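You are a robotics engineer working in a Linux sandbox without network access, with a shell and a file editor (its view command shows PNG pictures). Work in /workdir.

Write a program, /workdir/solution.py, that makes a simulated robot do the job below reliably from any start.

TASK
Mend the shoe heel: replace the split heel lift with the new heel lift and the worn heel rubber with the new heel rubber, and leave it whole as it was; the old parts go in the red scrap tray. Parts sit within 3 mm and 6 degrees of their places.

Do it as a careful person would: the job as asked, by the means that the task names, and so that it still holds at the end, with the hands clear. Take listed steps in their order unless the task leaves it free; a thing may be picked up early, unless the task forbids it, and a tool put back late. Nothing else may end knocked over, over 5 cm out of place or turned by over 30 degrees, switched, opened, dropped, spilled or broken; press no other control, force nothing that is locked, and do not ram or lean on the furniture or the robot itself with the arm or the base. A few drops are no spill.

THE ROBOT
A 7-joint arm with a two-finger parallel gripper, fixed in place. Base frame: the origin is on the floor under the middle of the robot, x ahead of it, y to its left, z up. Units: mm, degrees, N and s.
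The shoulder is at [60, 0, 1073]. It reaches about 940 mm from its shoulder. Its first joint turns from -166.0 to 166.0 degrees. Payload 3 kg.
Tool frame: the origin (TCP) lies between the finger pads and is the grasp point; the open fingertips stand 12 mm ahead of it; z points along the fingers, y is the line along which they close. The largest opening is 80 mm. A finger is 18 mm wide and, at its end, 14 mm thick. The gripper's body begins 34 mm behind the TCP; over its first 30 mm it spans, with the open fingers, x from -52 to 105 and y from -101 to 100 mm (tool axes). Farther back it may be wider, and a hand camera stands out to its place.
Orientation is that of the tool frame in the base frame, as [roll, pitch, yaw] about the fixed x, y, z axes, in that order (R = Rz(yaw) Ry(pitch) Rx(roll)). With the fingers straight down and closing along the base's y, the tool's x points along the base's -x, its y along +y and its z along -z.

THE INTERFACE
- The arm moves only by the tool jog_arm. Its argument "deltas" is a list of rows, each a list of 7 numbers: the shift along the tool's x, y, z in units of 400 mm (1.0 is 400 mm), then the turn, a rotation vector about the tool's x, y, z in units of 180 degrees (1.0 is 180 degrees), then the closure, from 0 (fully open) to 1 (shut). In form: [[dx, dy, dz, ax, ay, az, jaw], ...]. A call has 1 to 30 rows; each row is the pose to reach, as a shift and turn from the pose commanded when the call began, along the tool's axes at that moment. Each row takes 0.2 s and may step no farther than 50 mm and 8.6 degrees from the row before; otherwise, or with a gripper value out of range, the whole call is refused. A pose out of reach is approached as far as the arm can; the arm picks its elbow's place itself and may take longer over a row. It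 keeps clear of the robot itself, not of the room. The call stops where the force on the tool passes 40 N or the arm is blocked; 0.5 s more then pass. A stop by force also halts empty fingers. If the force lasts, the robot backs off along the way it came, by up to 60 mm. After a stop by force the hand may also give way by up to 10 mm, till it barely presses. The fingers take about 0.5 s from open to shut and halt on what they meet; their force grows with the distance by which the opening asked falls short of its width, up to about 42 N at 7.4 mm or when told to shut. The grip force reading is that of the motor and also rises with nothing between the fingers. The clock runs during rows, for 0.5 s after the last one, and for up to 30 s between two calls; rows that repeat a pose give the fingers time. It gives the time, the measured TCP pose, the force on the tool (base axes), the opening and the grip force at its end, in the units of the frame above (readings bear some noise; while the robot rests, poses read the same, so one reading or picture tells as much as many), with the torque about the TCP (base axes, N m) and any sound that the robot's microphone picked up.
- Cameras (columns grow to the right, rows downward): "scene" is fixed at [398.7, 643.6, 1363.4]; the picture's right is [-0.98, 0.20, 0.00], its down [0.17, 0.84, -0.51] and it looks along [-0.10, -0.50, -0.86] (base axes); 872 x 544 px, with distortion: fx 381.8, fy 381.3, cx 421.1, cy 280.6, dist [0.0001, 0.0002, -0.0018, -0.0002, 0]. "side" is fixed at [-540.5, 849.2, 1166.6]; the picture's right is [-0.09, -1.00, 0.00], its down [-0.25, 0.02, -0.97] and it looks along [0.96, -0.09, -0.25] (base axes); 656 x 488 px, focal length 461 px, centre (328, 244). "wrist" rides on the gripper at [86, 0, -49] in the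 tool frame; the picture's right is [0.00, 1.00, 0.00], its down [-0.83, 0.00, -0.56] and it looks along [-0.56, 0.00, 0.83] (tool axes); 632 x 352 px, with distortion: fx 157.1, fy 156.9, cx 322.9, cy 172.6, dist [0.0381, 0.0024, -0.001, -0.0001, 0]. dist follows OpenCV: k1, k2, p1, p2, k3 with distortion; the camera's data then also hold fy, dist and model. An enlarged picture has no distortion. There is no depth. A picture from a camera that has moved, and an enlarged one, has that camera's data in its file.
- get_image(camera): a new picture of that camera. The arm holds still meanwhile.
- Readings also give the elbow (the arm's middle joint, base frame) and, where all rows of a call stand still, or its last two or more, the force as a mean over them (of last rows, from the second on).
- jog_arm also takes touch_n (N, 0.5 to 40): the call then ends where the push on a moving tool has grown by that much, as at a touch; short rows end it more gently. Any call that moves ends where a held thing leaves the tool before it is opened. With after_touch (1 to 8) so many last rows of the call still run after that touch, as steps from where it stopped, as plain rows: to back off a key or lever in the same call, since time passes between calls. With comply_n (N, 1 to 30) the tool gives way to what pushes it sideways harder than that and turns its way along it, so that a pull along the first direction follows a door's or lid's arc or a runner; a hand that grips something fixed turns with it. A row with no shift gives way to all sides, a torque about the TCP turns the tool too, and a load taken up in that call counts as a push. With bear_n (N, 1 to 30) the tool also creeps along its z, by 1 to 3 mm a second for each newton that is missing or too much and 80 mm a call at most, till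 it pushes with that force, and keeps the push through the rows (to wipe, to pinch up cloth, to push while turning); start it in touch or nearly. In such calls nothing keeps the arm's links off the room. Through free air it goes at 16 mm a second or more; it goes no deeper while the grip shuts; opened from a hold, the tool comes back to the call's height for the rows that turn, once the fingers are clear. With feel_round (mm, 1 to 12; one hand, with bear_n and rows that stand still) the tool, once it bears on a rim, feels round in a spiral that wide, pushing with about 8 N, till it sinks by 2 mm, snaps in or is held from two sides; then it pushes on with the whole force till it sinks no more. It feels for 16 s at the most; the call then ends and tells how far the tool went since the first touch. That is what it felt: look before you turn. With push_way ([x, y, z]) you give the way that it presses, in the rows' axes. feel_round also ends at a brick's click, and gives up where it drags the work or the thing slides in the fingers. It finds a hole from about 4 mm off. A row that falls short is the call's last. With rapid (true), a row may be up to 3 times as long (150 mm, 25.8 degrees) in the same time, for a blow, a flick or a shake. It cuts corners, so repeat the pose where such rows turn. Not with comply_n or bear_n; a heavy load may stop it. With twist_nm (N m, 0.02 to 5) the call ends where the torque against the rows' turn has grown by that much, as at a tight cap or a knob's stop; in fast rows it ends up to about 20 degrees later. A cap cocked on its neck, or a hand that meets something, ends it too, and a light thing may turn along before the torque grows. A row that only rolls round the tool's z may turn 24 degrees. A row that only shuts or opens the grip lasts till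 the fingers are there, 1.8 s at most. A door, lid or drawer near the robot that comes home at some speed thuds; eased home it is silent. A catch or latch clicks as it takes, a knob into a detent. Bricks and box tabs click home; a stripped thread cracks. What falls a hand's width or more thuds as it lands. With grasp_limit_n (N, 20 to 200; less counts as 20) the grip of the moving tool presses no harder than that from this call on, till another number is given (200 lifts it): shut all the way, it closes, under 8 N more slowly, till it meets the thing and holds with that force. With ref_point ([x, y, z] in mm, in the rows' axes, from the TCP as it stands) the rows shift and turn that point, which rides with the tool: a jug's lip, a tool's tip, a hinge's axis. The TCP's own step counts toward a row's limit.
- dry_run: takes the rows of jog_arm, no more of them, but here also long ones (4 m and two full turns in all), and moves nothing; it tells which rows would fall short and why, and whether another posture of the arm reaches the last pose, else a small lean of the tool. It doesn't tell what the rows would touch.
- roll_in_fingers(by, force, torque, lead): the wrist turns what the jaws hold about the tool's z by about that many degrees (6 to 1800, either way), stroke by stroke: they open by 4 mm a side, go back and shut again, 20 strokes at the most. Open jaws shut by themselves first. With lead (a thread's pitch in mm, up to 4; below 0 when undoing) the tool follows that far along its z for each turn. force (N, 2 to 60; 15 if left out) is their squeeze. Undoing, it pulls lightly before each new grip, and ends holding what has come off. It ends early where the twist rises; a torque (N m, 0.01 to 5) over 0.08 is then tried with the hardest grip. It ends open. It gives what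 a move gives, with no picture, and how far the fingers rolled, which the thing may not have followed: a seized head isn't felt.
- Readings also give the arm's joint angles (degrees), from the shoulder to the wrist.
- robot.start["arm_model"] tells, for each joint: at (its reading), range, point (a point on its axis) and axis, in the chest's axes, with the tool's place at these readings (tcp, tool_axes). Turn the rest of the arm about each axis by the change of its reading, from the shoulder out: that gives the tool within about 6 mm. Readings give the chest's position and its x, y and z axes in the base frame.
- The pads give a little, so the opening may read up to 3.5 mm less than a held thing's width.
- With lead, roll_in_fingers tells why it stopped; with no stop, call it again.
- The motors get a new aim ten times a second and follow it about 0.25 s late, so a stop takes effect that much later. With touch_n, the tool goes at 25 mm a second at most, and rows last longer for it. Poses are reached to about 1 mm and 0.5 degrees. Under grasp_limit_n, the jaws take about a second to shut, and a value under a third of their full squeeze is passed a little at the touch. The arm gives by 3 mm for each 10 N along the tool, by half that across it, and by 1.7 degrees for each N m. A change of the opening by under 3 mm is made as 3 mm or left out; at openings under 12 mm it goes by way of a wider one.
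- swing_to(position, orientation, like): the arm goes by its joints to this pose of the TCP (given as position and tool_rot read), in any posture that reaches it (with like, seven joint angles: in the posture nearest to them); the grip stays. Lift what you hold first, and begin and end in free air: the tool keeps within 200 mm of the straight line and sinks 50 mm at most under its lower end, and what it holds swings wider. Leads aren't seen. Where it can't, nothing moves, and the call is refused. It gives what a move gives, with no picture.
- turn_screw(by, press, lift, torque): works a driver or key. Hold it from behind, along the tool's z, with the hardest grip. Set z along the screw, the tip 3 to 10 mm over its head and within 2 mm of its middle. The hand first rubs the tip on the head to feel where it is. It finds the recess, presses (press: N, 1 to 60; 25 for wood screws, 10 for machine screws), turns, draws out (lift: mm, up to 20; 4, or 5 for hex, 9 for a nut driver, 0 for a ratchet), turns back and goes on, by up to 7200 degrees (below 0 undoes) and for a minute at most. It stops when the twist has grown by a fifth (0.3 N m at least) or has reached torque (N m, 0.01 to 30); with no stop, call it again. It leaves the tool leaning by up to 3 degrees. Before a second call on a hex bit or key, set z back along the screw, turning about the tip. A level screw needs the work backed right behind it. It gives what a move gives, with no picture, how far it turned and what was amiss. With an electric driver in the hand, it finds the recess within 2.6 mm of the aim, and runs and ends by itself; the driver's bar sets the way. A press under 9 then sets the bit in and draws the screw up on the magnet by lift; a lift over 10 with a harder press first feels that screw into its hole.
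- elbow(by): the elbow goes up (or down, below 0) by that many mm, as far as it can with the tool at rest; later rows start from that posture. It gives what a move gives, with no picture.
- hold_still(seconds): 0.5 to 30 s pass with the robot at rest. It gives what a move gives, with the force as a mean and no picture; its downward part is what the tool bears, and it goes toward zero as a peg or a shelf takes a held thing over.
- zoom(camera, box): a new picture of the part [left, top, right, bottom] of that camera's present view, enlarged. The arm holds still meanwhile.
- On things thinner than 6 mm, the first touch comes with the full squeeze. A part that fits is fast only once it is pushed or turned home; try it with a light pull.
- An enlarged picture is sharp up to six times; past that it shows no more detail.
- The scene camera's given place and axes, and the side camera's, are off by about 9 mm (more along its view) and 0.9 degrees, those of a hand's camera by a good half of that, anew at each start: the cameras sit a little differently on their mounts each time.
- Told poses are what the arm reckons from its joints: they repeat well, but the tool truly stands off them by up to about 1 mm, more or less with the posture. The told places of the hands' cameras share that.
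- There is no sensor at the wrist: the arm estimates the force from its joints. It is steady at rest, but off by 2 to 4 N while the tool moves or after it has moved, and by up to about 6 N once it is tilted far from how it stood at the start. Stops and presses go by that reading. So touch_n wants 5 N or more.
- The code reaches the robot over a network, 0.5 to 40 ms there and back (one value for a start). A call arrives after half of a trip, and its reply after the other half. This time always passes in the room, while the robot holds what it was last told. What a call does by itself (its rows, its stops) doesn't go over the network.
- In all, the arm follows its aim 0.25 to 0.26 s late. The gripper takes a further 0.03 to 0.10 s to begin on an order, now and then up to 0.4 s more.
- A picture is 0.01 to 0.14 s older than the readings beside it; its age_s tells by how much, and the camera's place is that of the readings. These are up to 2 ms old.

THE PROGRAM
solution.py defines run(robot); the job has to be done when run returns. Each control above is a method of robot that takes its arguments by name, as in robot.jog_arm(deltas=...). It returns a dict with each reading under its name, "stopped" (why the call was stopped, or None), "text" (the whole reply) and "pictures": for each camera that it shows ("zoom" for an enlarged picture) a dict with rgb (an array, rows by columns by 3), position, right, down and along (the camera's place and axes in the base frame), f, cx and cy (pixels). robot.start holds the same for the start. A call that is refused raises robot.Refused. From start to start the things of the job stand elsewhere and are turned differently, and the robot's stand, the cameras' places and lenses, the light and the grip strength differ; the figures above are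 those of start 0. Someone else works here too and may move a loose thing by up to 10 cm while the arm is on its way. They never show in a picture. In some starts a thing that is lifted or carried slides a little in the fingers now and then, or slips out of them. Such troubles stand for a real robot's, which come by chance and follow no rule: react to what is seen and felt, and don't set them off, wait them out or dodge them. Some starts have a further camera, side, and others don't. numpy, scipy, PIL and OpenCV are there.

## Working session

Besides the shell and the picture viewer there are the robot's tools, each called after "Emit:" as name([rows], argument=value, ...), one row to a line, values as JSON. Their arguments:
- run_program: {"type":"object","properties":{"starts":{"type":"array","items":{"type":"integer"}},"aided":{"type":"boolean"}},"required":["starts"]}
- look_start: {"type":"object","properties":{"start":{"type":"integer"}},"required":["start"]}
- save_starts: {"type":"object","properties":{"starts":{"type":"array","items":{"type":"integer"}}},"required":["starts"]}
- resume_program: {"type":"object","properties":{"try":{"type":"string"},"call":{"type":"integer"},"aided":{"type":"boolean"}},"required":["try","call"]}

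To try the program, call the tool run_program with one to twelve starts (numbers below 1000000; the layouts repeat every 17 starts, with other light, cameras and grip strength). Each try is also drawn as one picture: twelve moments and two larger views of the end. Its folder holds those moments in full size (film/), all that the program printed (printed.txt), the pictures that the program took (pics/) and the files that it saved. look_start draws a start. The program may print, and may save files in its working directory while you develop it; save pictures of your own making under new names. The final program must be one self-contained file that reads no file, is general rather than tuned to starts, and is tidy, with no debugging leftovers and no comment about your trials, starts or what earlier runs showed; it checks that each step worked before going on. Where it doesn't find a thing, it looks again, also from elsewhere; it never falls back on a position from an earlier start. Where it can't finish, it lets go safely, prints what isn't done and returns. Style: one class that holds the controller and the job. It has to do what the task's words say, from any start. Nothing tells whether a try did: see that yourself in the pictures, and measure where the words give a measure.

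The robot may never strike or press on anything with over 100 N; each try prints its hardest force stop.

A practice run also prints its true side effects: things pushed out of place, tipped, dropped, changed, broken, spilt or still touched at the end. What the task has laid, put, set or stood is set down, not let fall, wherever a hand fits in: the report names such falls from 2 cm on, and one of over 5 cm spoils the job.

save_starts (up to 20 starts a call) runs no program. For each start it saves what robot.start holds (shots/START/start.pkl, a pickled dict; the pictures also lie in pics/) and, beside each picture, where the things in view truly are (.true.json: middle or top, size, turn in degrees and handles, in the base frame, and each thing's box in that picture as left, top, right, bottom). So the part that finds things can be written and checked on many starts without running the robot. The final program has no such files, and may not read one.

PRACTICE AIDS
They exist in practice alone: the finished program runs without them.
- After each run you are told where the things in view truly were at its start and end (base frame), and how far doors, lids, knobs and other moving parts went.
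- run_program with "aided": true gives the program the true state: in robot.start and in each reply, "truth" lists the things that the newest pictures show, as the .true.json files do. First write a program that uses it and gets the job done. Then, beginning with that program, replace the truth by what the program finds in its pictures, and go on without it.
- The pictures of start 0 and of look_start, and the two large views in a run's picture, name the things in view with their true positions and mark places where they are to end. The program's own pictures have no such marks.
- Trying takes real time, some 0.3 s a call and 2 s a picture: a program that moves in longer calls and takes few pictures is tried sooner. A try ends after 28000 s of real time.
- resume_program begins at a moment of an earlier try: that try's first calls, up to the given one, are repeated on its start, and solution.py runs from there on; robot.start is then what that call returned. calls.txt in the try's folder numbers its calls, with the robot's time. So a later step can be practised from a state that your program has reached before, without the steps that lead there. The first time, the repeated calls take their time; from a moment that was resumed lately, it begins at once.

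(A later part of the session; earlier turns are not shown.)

```bash
cd /workdir; ls runs/003_start10; grep -v '^zoom' runs/003_start10/printed.txt | sed 's/ j \[.*//' | head -130 | cut -c1-220
```

```text
calls.txt
film
film.png
log.pkl
pics
printed.txt
solution.py
mid t 2.8 [378.7, 460.0, 1019.9] [-180.0, -0.1, -109.8] F [0.0, -1.3, -0.3] M [0.2, 0.06, -0.15] w 80.0 g 0.2 stop None
t: 2.8
position: [378.7, 460.0, 1019.9]
tool_rot: [-180.0, -0.1, -109.8]
ft_force: [0.0, -1.3, -0.3]
moment: [0.2, 0.06, -0.15]
width: 80.0
gripper_force: 0.2
joint angles: [40.8, 5.3, 14.8, 120.0, -1.7, 54.9, -13.6]
elbow: [128.1, 86.9, 1380.0]
joints allow a turn about the tool's z of: [130.0, -190.0]
chest position: [-0.0, -0.2, 1073.0]
chest axes: [[1.0, 0.0, 0.0001], [0.0, 1.0, 0.0001], [-0.0001, -0.0001, 1.0]]
dict_keys(['stopped', 'text', 't', 'position', 'tool_rot', 'ft_force', 'moment', 'width', 'gripper_force', 'joint angles', 'elbow', "joints allow a turn about the tool's z of", 'chest position', 'chest axes', 'truth', 'p
above t 5.1 [378.8, 460.1, 979.6] [179.9, -0.1, -45.2] F [0.9, -1.7, 0.4] M [0.02, 0.14, 0.01] w 80.0 g 0.1 stop None
cal0 t 7.0 [378.7, 459.5, 900.2] [-180.0, -0.1, -44.9] F [0.3, -0.7, 1.0] M [0.06, 0.05, -0.08] w 80.0 g 0.1 stop None
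cal1 t 9.5 [378.3, 460.3, 901.0] [-179.8, 0.1, -89.9] F [0.4, 0.1, -1.1] M [0.01, 0.13, 0.04] w 80.0 g 0.1 stop None
cal2 t 12.0 [378.1, 459.9, 899.8] [-179.9, 0.0, -135.1] F [-0.8, -2.1, 0.2] M [0.17, -0.08, -0.02] w 80.0 g 0.1 stop None
cal3 t 14.5 [379.4, 460.1, 899.6] [-179.8, 0.0, -179.7] F [-0.2, -0.7, 1.0] M [0.06, 0.14, -0.06] w 80.0 g 0.0 stop None
cal4 t 20.4 [379.0, 459.8, 900.2] [180.0, 0.3, 0.1] F [-1.2, -0.9, -1.1] M [0.02, -0.06, 0.11] w 80.0 g 0.0 stop None
cal5 t 22.9 [350.3, 488.3, 900.8] [-180.0, -0.1, -45.1] F [-0.4, -1.1, 0.0] M [0.12, 0.14, 0.02] w 80.0 g 0.1 stop None
cal6 t 24.4 [336.1, 502.4, 880.2] [-179.9, 0.0, -45.1] F [0.4, -0.9, 0.4] M [0.01, 0.11, -0.01] w 80.0 g 0.0 stop None
cal7 t 26.2 [379.6, 460.2, 880.3] [-179.9, 0.0, -45.1] F [-1.2, -1.0, -0.6] M [0.08, -0.11, 0.0] w 80.0 g 0.0 stop None
at worn heel rubber t 29.2 [381.1, 457.7, 861.8] [-179.9, 0.0, -45.1] F [-0.2, 0.0, 0.4] M [0.0, 0.05, 0.04] w 74.0 g 0.1 stop None
gripped t 31.1 [380.9, 457.5, 861.7] [180.0, 0.0, -45.2] F [0.1, 0.2, 0.2] M [-0.04, 0.08, 0.03] w 46.4 g 29.0 stop None
  up 2 t 32.3 [380.9, 457.5, 861.7] [179.9, -0.1, -45.2] F [-1.2, -2.1, -4.2] M [0.01, 0.07, 0.04] w 46.4 g 28.0 stop None
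  up 5 t 33.6 [381.7, 458.4, 869.3] [-179.9, 0.5, -44.7] F [-1.0, -0.4, -2.3] M [0.01, -0.03, -0.08] w 46.4 g 28.8 stop None
  up 10 t 34.7 [380.5, 458.3, 872.2] [-179.8, -0.3, -45.2] F [1.3, -0.1, -0.4] M [0.04, 0.2, -0.03] w 46.4 g 28.5 stop None
  up 20 t 36.4 [381.5, 458.0, 881.9] [179.7, 0.0, -44.6] F [-0.1, -1.0, -2.3] M [0.06, 0.05, -0.03] w 46.4 g 28.5 stop None
  up 35 t 38.5 [381.2, 457.3, 896.5] [-179.9, 0.1, -45.1] F [0.0, 0.2, -2.3] M [0.02, 0.14, 0.01] w 46.4 g 28.4 stop None
  up 50 t 40.7 [381.4, 457.6, 912.0] [-179.9, 0.1, -45.1] F [0.6, -0.9, -1.2] M [0.11, 0.28, 0.18] w 46.4 g 28.5 stop None
over t 44.2 [597.0, 243.0, 916.8] [179.7, -0.4, -44.9] F [-0.7, 0.0, -0.4] M [0.0, -0.07, -0.06] w 46.4 g 28.7 stop None
near t 45.7 [595.5, 243.8, 782.8] [-179.8, 0.1, -44.9] F [-1.7, -0.6, 0.2] M [0.12, -0.16, 0.13] w 46.4 g 28.0 stop None
touch t 48.4 [594.6, 241.9, 757.2] [180.0, 0.2, -45.0] F [0.5, -0.7, 1.5] M [0.01, 0.02, -0.02] w 46.4 g 28.3 stop stopped in row 10: the force on the tool changed by as much as was asked; the commanded pose now lies on 
t: 48.4
position: [594.6, 241.9, 757.2]
tool_rot: [180.0, 0.2, -45.0]
ft_force: [0.5, -0.7, 1.5]
moment: [0.01, 0.02, -0.02]
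width: 46.4
gripper_force: 28.3
joint angles: [19.4, 37.5, 4.6, 116.7, -6.0, 26.0, -106.7]
elbow: [301.0, 92.0, 1274.0]
joints allow a turn about the tool's z of: [270.0, -130.0]
chest position: [-0.0, -0.1, 1073.0]
chest axes: [[1.0, 0.0, 0.0], [0.0, 1.0, 0.0], [0.0, 0.0, 1.0]]
stopped in row 10: the force on the tool changed by as much as was asked; the commanded pose now lies on the row's line, as far along as the tool got
open t 49.7 [594.6, 241.9, 757.1] [180.0, 0.2, -44.9] F [0.0, -0.2, 1.5] M [-0.02, -0.06, -0.05] w 70.4 g 0.0 stop None
at small heel lift t 59.2 [380.3, 458.7, 853.8] [-179.8, 0.2, -45.1] F [0.1, -0.9, 1.6] M [0.29, 0.0, 0.04] w 74.4 g 0.1 stop None
gripped t 61.0 [380.3, 458.8, 854.1] [179.9, 0.2, -45.1] F [1.1, -0.4, 1.1] M [0.12, 0.11, 0.04] w 49.0 g 28.1 stop None
  up 2 t 62.1 [380.5, 458.5, 855.7] [180.0, -0.2, -44.7] F [0.1, -0.7, -0.4] M [0.13, -0.01, -0.05] w 49.0 g 28.0 stop None
  up 5 t 63.5 [380.2, 459.0, 859.1] [179.9, 0.2, -45.1] F [0.3, -0.7, 0.6] M [-0.03, 0.04, 0.07] w 49.0 g 28.3 stop None
  up 10 t 64.8 [379.8, 458.9, 864.0] [179.9, 0.2, -45.2] F [-0.2, -0.4, -1.6] M [-0.04, -0.08, -0.1] w 49.0 g 28.4 stop None
  up 20 t 66.5 [379.9, 458.8, 874.0] [-180.0, -0.3, -44.6] F [0.9, -0.5, -1.5] M [-0.05, 0.11, -0.08] w 49.0 g 28.4 stop None
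  up 35 t 68.6 [380.3, 459.3, 889.1] [-179.6, -0.3, -45.1] F [-0.1, 0.1, -0.1] M [-0.05, -0.08, -0.01] w 49.0 g 27.6 stop None
  up 50 t 70.5 [380.2, 458.4, 904.0] [179.9, 0.2, -45.1] F [0.6, -0.3, -1.3] M [-0.09, 0.11, -0.06] w 49.0 g 28.2 stop None
over t 73.2 [222.8, 587.4, 914.0] [179.9, 0.0, -44.7] F [0.9, -0.8, 1.4] M [0.05, 0.02, 0.04] w 49.0 g 28.2 stop None
near t 74.8 [223.7, 587.3, 778.5] [-179.7, 0.1, -45.1] F [-0.3, -0.5, -0.4] M [0.04, 0.18, 0.12] w 49.0 g 28.4 stop None
touch t 76.5 [224.2, 586.5, 766.8] [-179.7, 0.1, -45.1] F [1.6, 0.5, 1.3] M [-0.17, 0.12, 0.06] w 49.0 g 27.8 stop stopped in row 6: the force on the tool changed by as much as was asked; the commanded pose now lies on t
t: 76.5
position: [224.2, 586.5, 766.8]
tool_rot: [-179.7, 0.1, -45.1]
ft_force: [1.6, 0.5, 1.3]
moment: [-0.17, 0.12, 0.06]
width: 49.0
gripper_force: 27.8
joint angles: [58.6, 40.0, 15.2, 111.8, -19.6, 30.4, -47.5]
elbow: [179.1, 237.1, 1263.9]
joints allow a turn about the tool's z of: [210.0, -180.0]
chest position: [-0.0, -0.1, 1073.0]
chest axes: [[1.0, 0.0, 0.0], [0.0, 1.0, 0.0], [0.0, 0.0, 1.0]]
stopped in row 6: the force on the tool changed by as much as was asked; the commanded pose now lies on the row's line, as far along as the tool got
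open t 77.8 [224.2, 586.6, 766.8] [179.8, 0.0, -45.1] F [-0.2, 0.5, 0.9] M [-0.11, -0.06, -0.01] w 69.8 g 0.0 stop None
at red heel lift t 86.8 [379.4, 459.8, 846.4] [179.7, -0.4, -45.0] F [0.6, 0.1, 1.9] M [0.06, 0.09, 0.0] w 73.9 g 0.0 stop None
gripped t 88.8 [379.4, 459.1, 846.3] [179.7, -0.3, -45.0] F [0.3, -0.7, 0.3] M [0.2, 0.04, 0.0] w 51.9 g 27.1 stop None
  up 2 t 89.9 [379.4, 458.8, 847.6] [-179.9, 0.3, -45.0] F [-1.1, 0.0, -0.6] M [0.14, -0.11, 0.02] w 51.9 g 28.0 stop None
  up 5 t 91.2 [379.0, 459.4, 851.3] [-179.8, -0.2, -45.0] F [0.3, -0.9, -2.2] M [0.1, -0.09, 0.03] w 51.9 g 27.2 stop None
  up 10 t 92.5 [378.9, 458.8, 855.8] [179.6, 0.2, -45.0] F [0.2, -1.7, -2.0] M [0.15, 0.13, 0.05] w 51.9 g 27.8 stop None
  up 20 t 94.3 [378.8, 458.7, 866.1] [-179.8, -0.2, -45.0] F [-0.3, -1.3, -1.5] M [0.1, 0.0, -0.14] w 51.9 g 27.5 stop None
  up 35 t 96.2 [379.0, 458.8, 881.2] [-179.9, 0.3, -45.0] F [-1.1, -1.1, -0.6] M [0.07, 0.01, 0.05] w 51.9 g 27.8 stop None
  up 50 t 98.1 [379.9, 459.1, 895.9] [179.7, -0.3, -45.0] F [-0.7, -0.7, -2.3] M [0.05, -0.06, -0.17] w 51.9 g 27.7 stop None
over t 100.4 [244.6, 495.9, 915.7] [179.8, 0.2, -45.3] F [0.8, -1.0, 0.3] M [0.03, 0.14, 0.0] w 51.9 g 27.3 stop None
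near t 102.0 [244.6, 495.8, 779.8] [-179.8, 0.3, -44.7] F [0.4, 0.0, 0.6] M [-0.09, 0.1, 0.02] w 51.9 g 27.7 stop None
touch t 104.0 [244.9, 495.5, 763.2] [-179.9, -0.3, -44.8] F [-0.8, -1.3, 0.0] M [0.06, 0.09, 0.12] w 51.9 g 28.1 stop stopped in row 8: the force on the tool passed its limit at 48 N (the readings are from after the stop
t: 104.0
position: [244.9, 495.5, 763.2]
tool_rot: [-179.9, -0.3, -44.8]
ft_force: [-0.8, -1.3, 0.0]
moment: [0.06, 0.09, 0.12]
width: 51.9
gripper_force: 28.1
joint angles: [52.4, 31.9, 14.5, 128.6, -21.9, 21.7, -49.9]
elbow: [187.0, 198.9, 1298.9]
joints allow a turn about the tool's z of: [230.0, -190.0]
chest position: [-0.0, -0.2, 1073.0]
chest axes: [[1.0, 0.0, 0.0], [0.0, 1.0, 0.0001], [0.0, -0.0001, 1.0]]
stops so far: 1, the hardest at 48 N
stopped in row 8: the force on the tool passed its limit at 48 N (the readings are from after the stop); the commanded pose is now the measured one
open t 105.8 [244.9, 495.7, 763.1] [-179.9, -0.3, -44.8] F [0.4, -2.0, 0.3] M [0.15, 0.11, 0.09] w 69.8 g 0.0 stop None
at split heel lift t 114.9 [377.8, 459.6, 837.7] [179.6, 0.2, -45.2] F [1.2, -1.5, -0.1] M [0.06, 0.24, 0.05] w 73.9 g 0.1 stop None
gripped t 116.7 [378.0, 459.9, 838.0] [179.7, 0.1, -45.2] F [0.0, -1.2, -0.8] M [-0.01, -0.05, 0.1] w 55.1 g 28.0 stop None
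  up 2 t 117.8 [377.9, 460.0, 839.7] [-179.8, 0.2, -44.7] F [0.6, -0.1, -0.1] M [-0.12, 0.05, 0.0] w 55.1 g 28.6 stop None
  up 5 t 119.1 [378.2, 459.7, 843.2] [179.8, -0.2, -45.2] F [0.5, -1.3, -2.9] M [0.04, 0.13, 0.13] w 55.1 g 27.9 stop None
  up 10 t 120.4 [378.1, 459.7, 847.7] [179.8, -0.2, -45.1] F [-0.2, -0.5, -1.4] M [-0.07, 0.13, 0.13] w 55.1 g 28.1 stop None
  up 20 t 122.2 [378.0, 459.9, 857.8] [-179.7, -0.1, -45.1] F [-0.1, -1.9, -0.2] M [0.13, 0.05, -0.02] w 55.1 g 27.9 stop None
  up 35 t 124.3 [378.4, 460.0, 873.1] [-179.8, 0.4, -44.6] F [-0.8, -1.1, -2.8] M [0.0, 0.04, -0.13] w 55.1 g 28.0 stop None
  up 50 t 126.2 [378.2, 460.1, 888.0] [179.8, -0.2, -45.1] F [-0.4, -1.2, -1.2] M [0.12, 0.16, -0.06] w 55.1 g 28.2 stop None
over t 129.7 [547.1, 193.1, 913.6] [-179.8, 0.3, -45.0] F [-0.3, -0.1, -0.3] M [-0.02, -0.06, 0.0] w 55.1 g 27.9 stop None
near t 131.3 [545.9, 193.5, 782.7] [-179.8, -0.1, -44.9] F [-0.1, -1.0, 0.4] M [0.03, 0.04, -0.07] w 55.1 g 27.7 stop None
touch t 132.5 [546.1, 193.4, 780.3] [-179.9, -0.1, -45.0] F [0.3, -1.1, 1.3] M [0.16, -0.06, -0.05] w 55.1 g 28.1 stop stopped in row 4: the force on the tool changed by as much as was asked; the commanded pose now lies 
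t: 132.5
position: [546.1, 193.4, 780.3]
tool_rot: [-179.9, -0.1, -45.0]
ft_force: [0.3, -1.1, 1.3]
moment: [0.16, -0.06, -0.05]
width: 55.1
gripper_force: 28.1
joint angles: [15.5, 27.6, 5.3, 131.3, -6.9, 21.3, -108.4]
elbow: [269.0, 66.0, 1315.0]
joints allow a turn about the tool's z of: [270.0, -140.0]
chest position: [-0.0, -0.1, 1073.0]
chest axes: [[1.0, 0.0, 0.0], [0.0, 1.0, 0.0], [0.0, 0.0, 1.0]]
stops so far: 1, the hardest at 48 N
stopped in row 4: the force on the tool changed by as much as was asked; the commanded pose now lies on the row's line, as far along as the tool got
open t 133.6 [546.0, 193.3, 780.4] [180.0, -0.1, -45.0] F [-0.8, -1.6, 0.9] M [0.22, -0.1, -0.07] w 70.1 g 0.3 stop None
pin0 t 142.5 [379.3, 460.9, 880.2] [179.8, 0.1, -89.7] F [-0.2, -0.3, 0.2] M [-0.02, -0.12, 0.06] w 70.1 g 0.0 stop None
pin1 t 144.9 [379.0, 459.1, 879.7] [-180.0, 0.0, -135.2] F [-0.3, 0.5, 1.0] M [-0.09, 0.0, -0.02] w 70.1 g 0.1 stop None
pin2 t 147.4 [379.2, 459.0, 880.0] [-180.0, 0.0, -179.8] F [-0.7, 0.2, 0.8] M [-0.05, -0.15, 0.03] w 70.1 g 0.0 stop None
pin3 t 152.1 [329.8, 509.5, 879.8] [179.9, 0.3, -45.3] F [-0.6, -2.0, 0.6] M [0.2, -0.01, 0.05] w 70.1 g 0.0 stop None
```

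View /workdir/runs/003_start10/film.png

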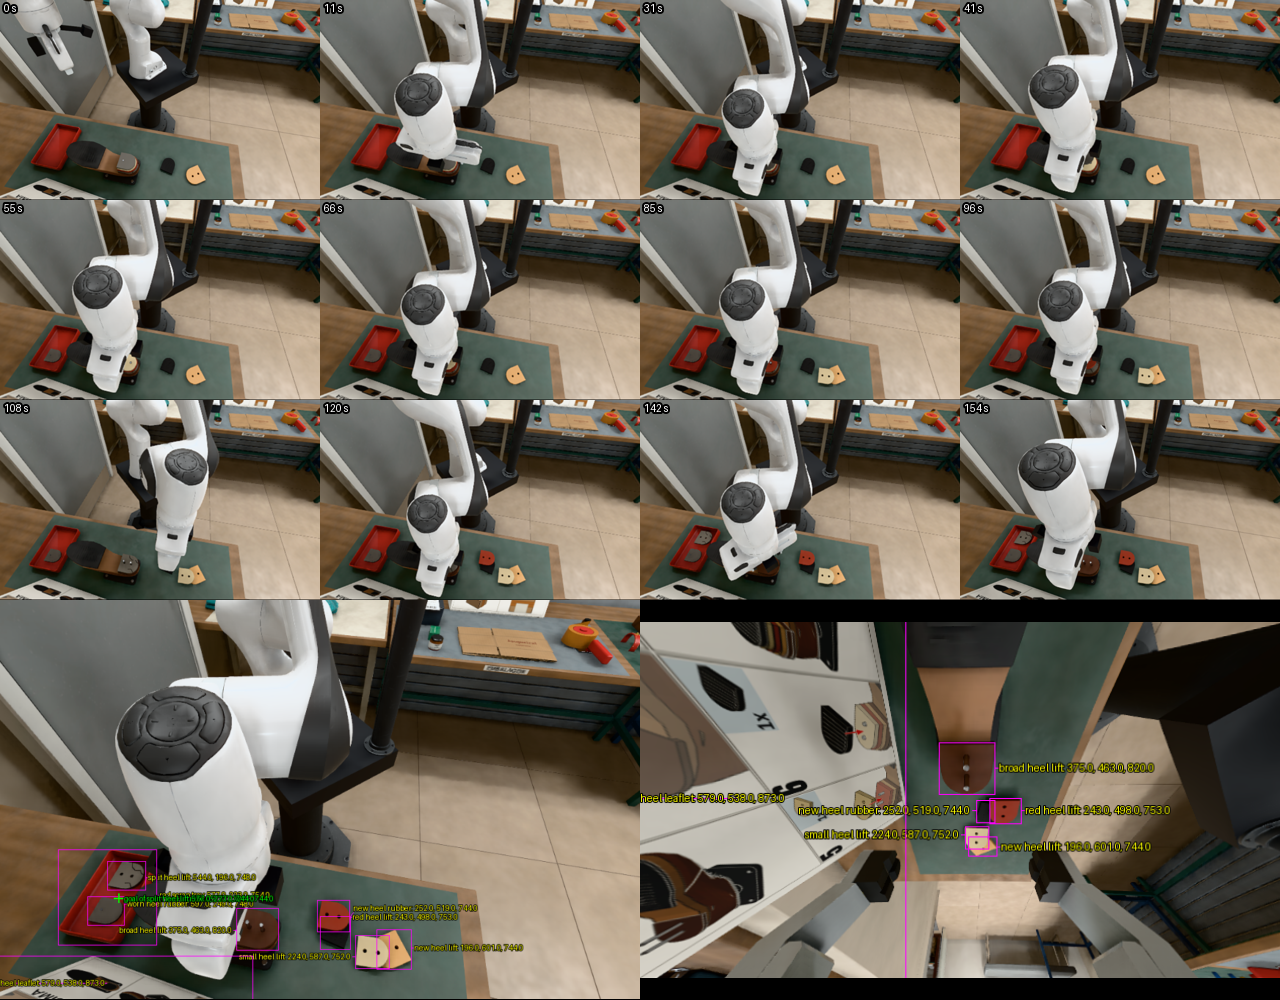

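```bash
cd /workdir; cat > dev/sheet.py <<'EOF'
import sys,pickle,cv2,numpy as np
def sheet(log,sel,out,cols=3,size=None):
    ims=[]
    for i in sel:
        e=log[i]; im=e['pic']['rgb'][:,:,::-1].copy()
        W,H=size or (632,352)
        k=min(W/im.shape[1],H/im.shape[0]); im=cv2.resize(im,None,fx=k,fy=k,interpolation=cv2.INTER_AREA)
        c=np.zeros((H,W,3),np.uint8); c[:im.shape[0],:im.shape[1]]=im[:H,:W]
        cv2.putText(c,f"{i} {e['tag']}",(5,18),0,0.55,(0,255,255),1); ims.append(c)
    while len(ims)%cols: ims.append(ims[0]*0)
    cv2.imwrite(out,np.vstack([np.hstack(ims[i:i+cols]) for i in range(0,len(ims),cols)]))
if __name__=='__main__':
    log=pickle.load(open(sys.argv[1]+'/log.pkl','rb'))
    if len(sys.argv)==2:
        for i,e in enumerate(log): print(i,e['tag'],e['pic']['rgb'].shape,e['pic']['f'])
    else: sheet(log,eval(sys.argv[2]),sys.argv[3],int(sys.argv[4]) if len(sys.argv)>4 else 3)
EOF
python3 dev/sheet.py runs/003_start10 | tr '\n' ';'; python3 dev/sheet.py runs/003_start10 "range(0,12)" v/a.png;  python3 dev/sheet.py runs/003_start10 "[12,13,14,15,16,19,21,22,23,24,26,27]" v/b.png
```

```text
0 above (352, 632, 3) 157.1;1 hand (488, 656, 3) 1000.6;2 above (351, 632, 3) 758.6;3 cal0 (351, 632, 3) 650.6;4 cal0full (352, 632, 3) 157.1;5 cal1 (351, 632, 3) 650.6;6 cal2 (351, 632, 3) 643.5;7 cal3 (351, 632, 3) 642.9;8 cal4 (351, 632, 3) 642.9;9 cal5 (351, 632, 3) 538.6;10 cal6 (351, 632, 3) 397.2;11 cal7 (351, 632, 3) 567.7;12 worn heel rubber open (351, 632, 3) 444.2;13 worn heel rubber grip (351, 632, 3) 444.2;14 worn heel rubber held (351, 632, 3) 440.0;15 worn heel rubber pins (351, 632, 3) 708.2;16 worn heel rubber side (488, 656, 3) 4036.5;17 worn heel rubber over (352, 632, 3) 157.1;18 worn heel rubber parked (351, 632, 3) 571.0;19 worn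 heel rubber gone (351, 632, 3) 578.5;20 small heel lift open (351, 632, 3) 412.2;21 small heel lift grip (351, 632, 3) 415.0;22 small heel lift held (351, 632, 3) 440.0;23 small heel lift pins (351, 632, 3) 699.0;24 small heel lift side (488, 656, 3) 4036.5;25 small heel lift over (352, 632, 3) 157.1;26 small heel lift parked (351, 632, 3) 582.3;27 small heel lift gone (351, 632, 3) 615.3;28 red heel lift open (351, 632, 3) 385.1;29 red heel lift grip (351, 632, 3) 385.3;30 red heel lift held (351, 632, 3) 440.0;31 red heel lift pins (351, 632, 3) 699.0;32 red heel lift side (488, 656, 3) 4106.0;33 red heel lift over (352, 632, 3) 157.1;34 red heel lift parked (351, 632, 3) 576.1;35 red heel lift gone (351, 632, 3) 650.6;36 split heel lift open (351, 632, 3) 376.4;37 split heel lift grip (351, 632, 3) 376.4;38 split heel lift held (351, 632, 3) 440.0;39 split heel lift pins (351, 632, 3) 690.8;40 split heel lift side (488, 656, 3) 4036.5;41 split heel lift over (352, 632, 3) 157.1;42 split heel lift parked (351, 632, 3) 565.0;43 split heel lift gone (351, 632, 3) 682.1;44 pin0 (351, 632, 3) 643.5;45 pin1 (351, 632, 3) 643.5;46 pin2 (351, 632, 3) 642.9;47 pin3 (351, 632, 3) 458.0;48 pins scene (545, 872, 3) 2812.8;49 pins side (488, 656, 3) 4961.5;
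```

View /workdir/v/a.png

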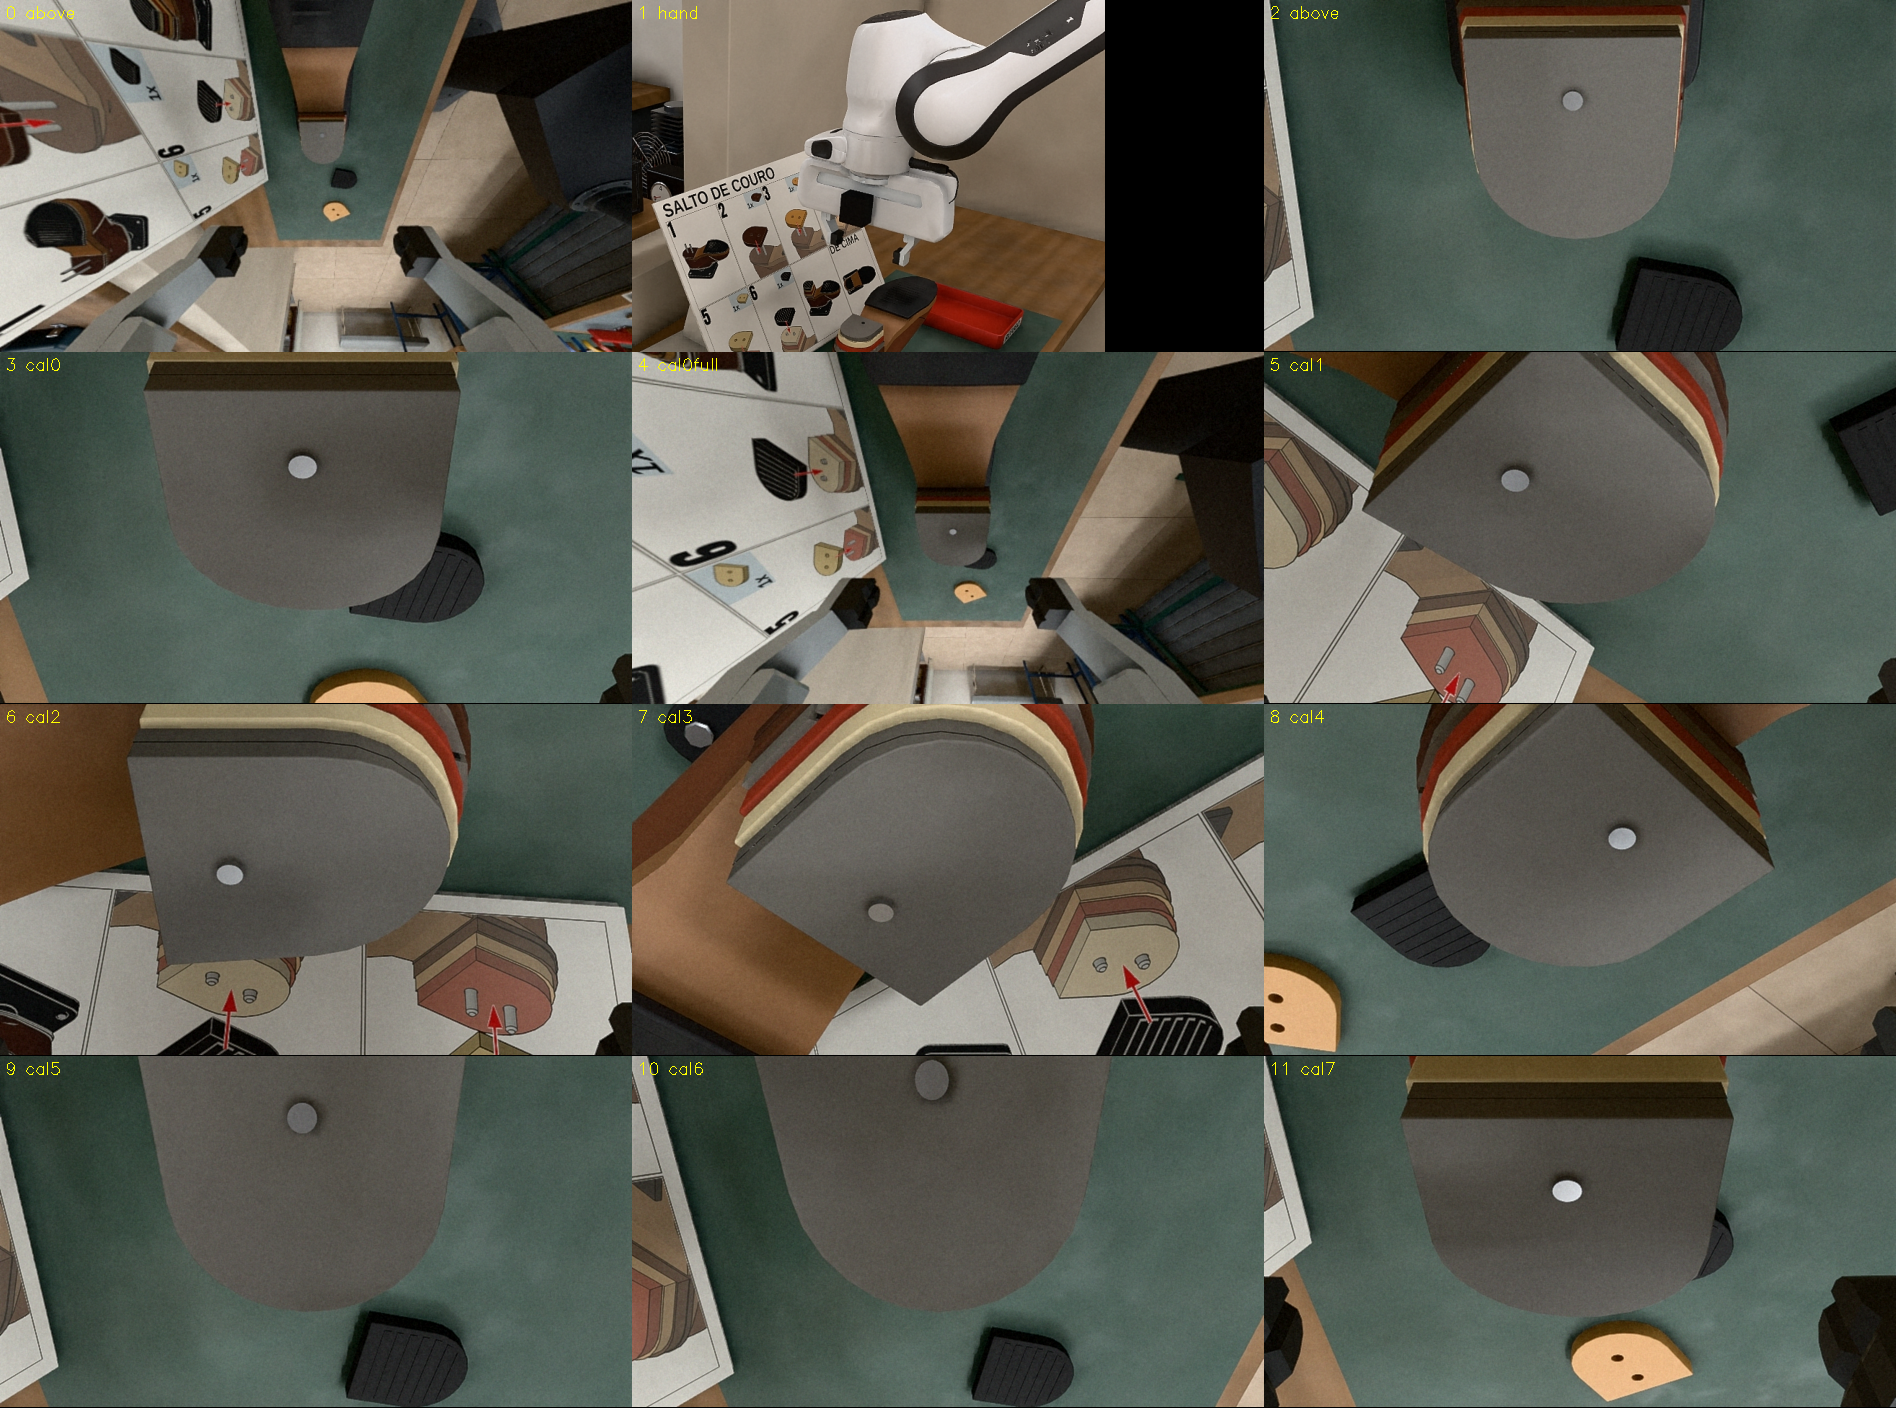

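View /workdir/v/b.png

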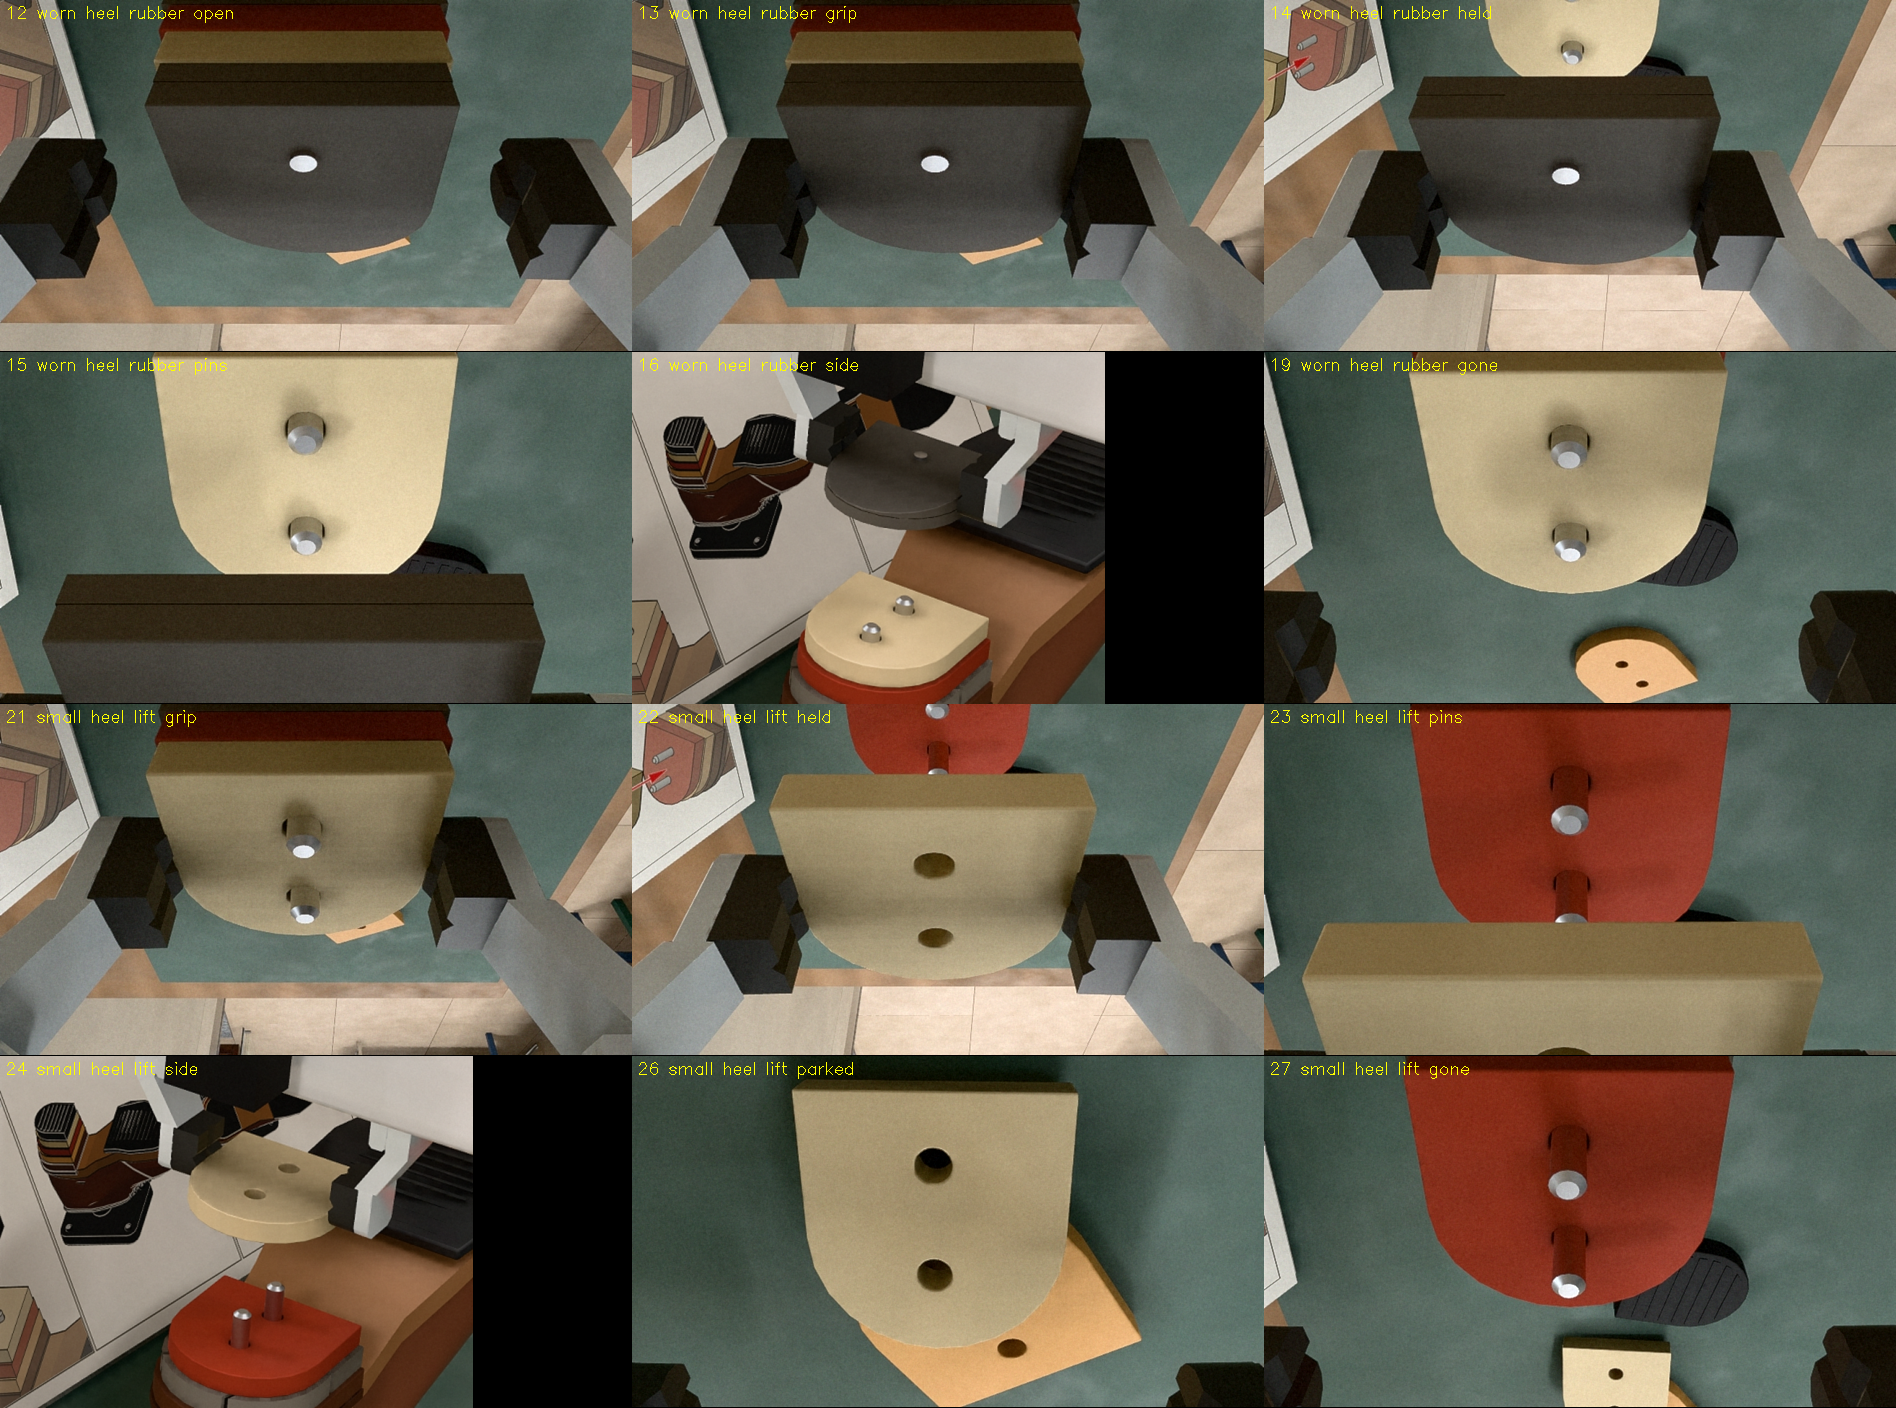

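```bash
cd /workdir; python3 dev/sheet.py runs/003_start10 "[17,18,30,35,36,38,39,40,41,42,43,44,45,47,49]" v/b.png
```

```text
(no output)
```

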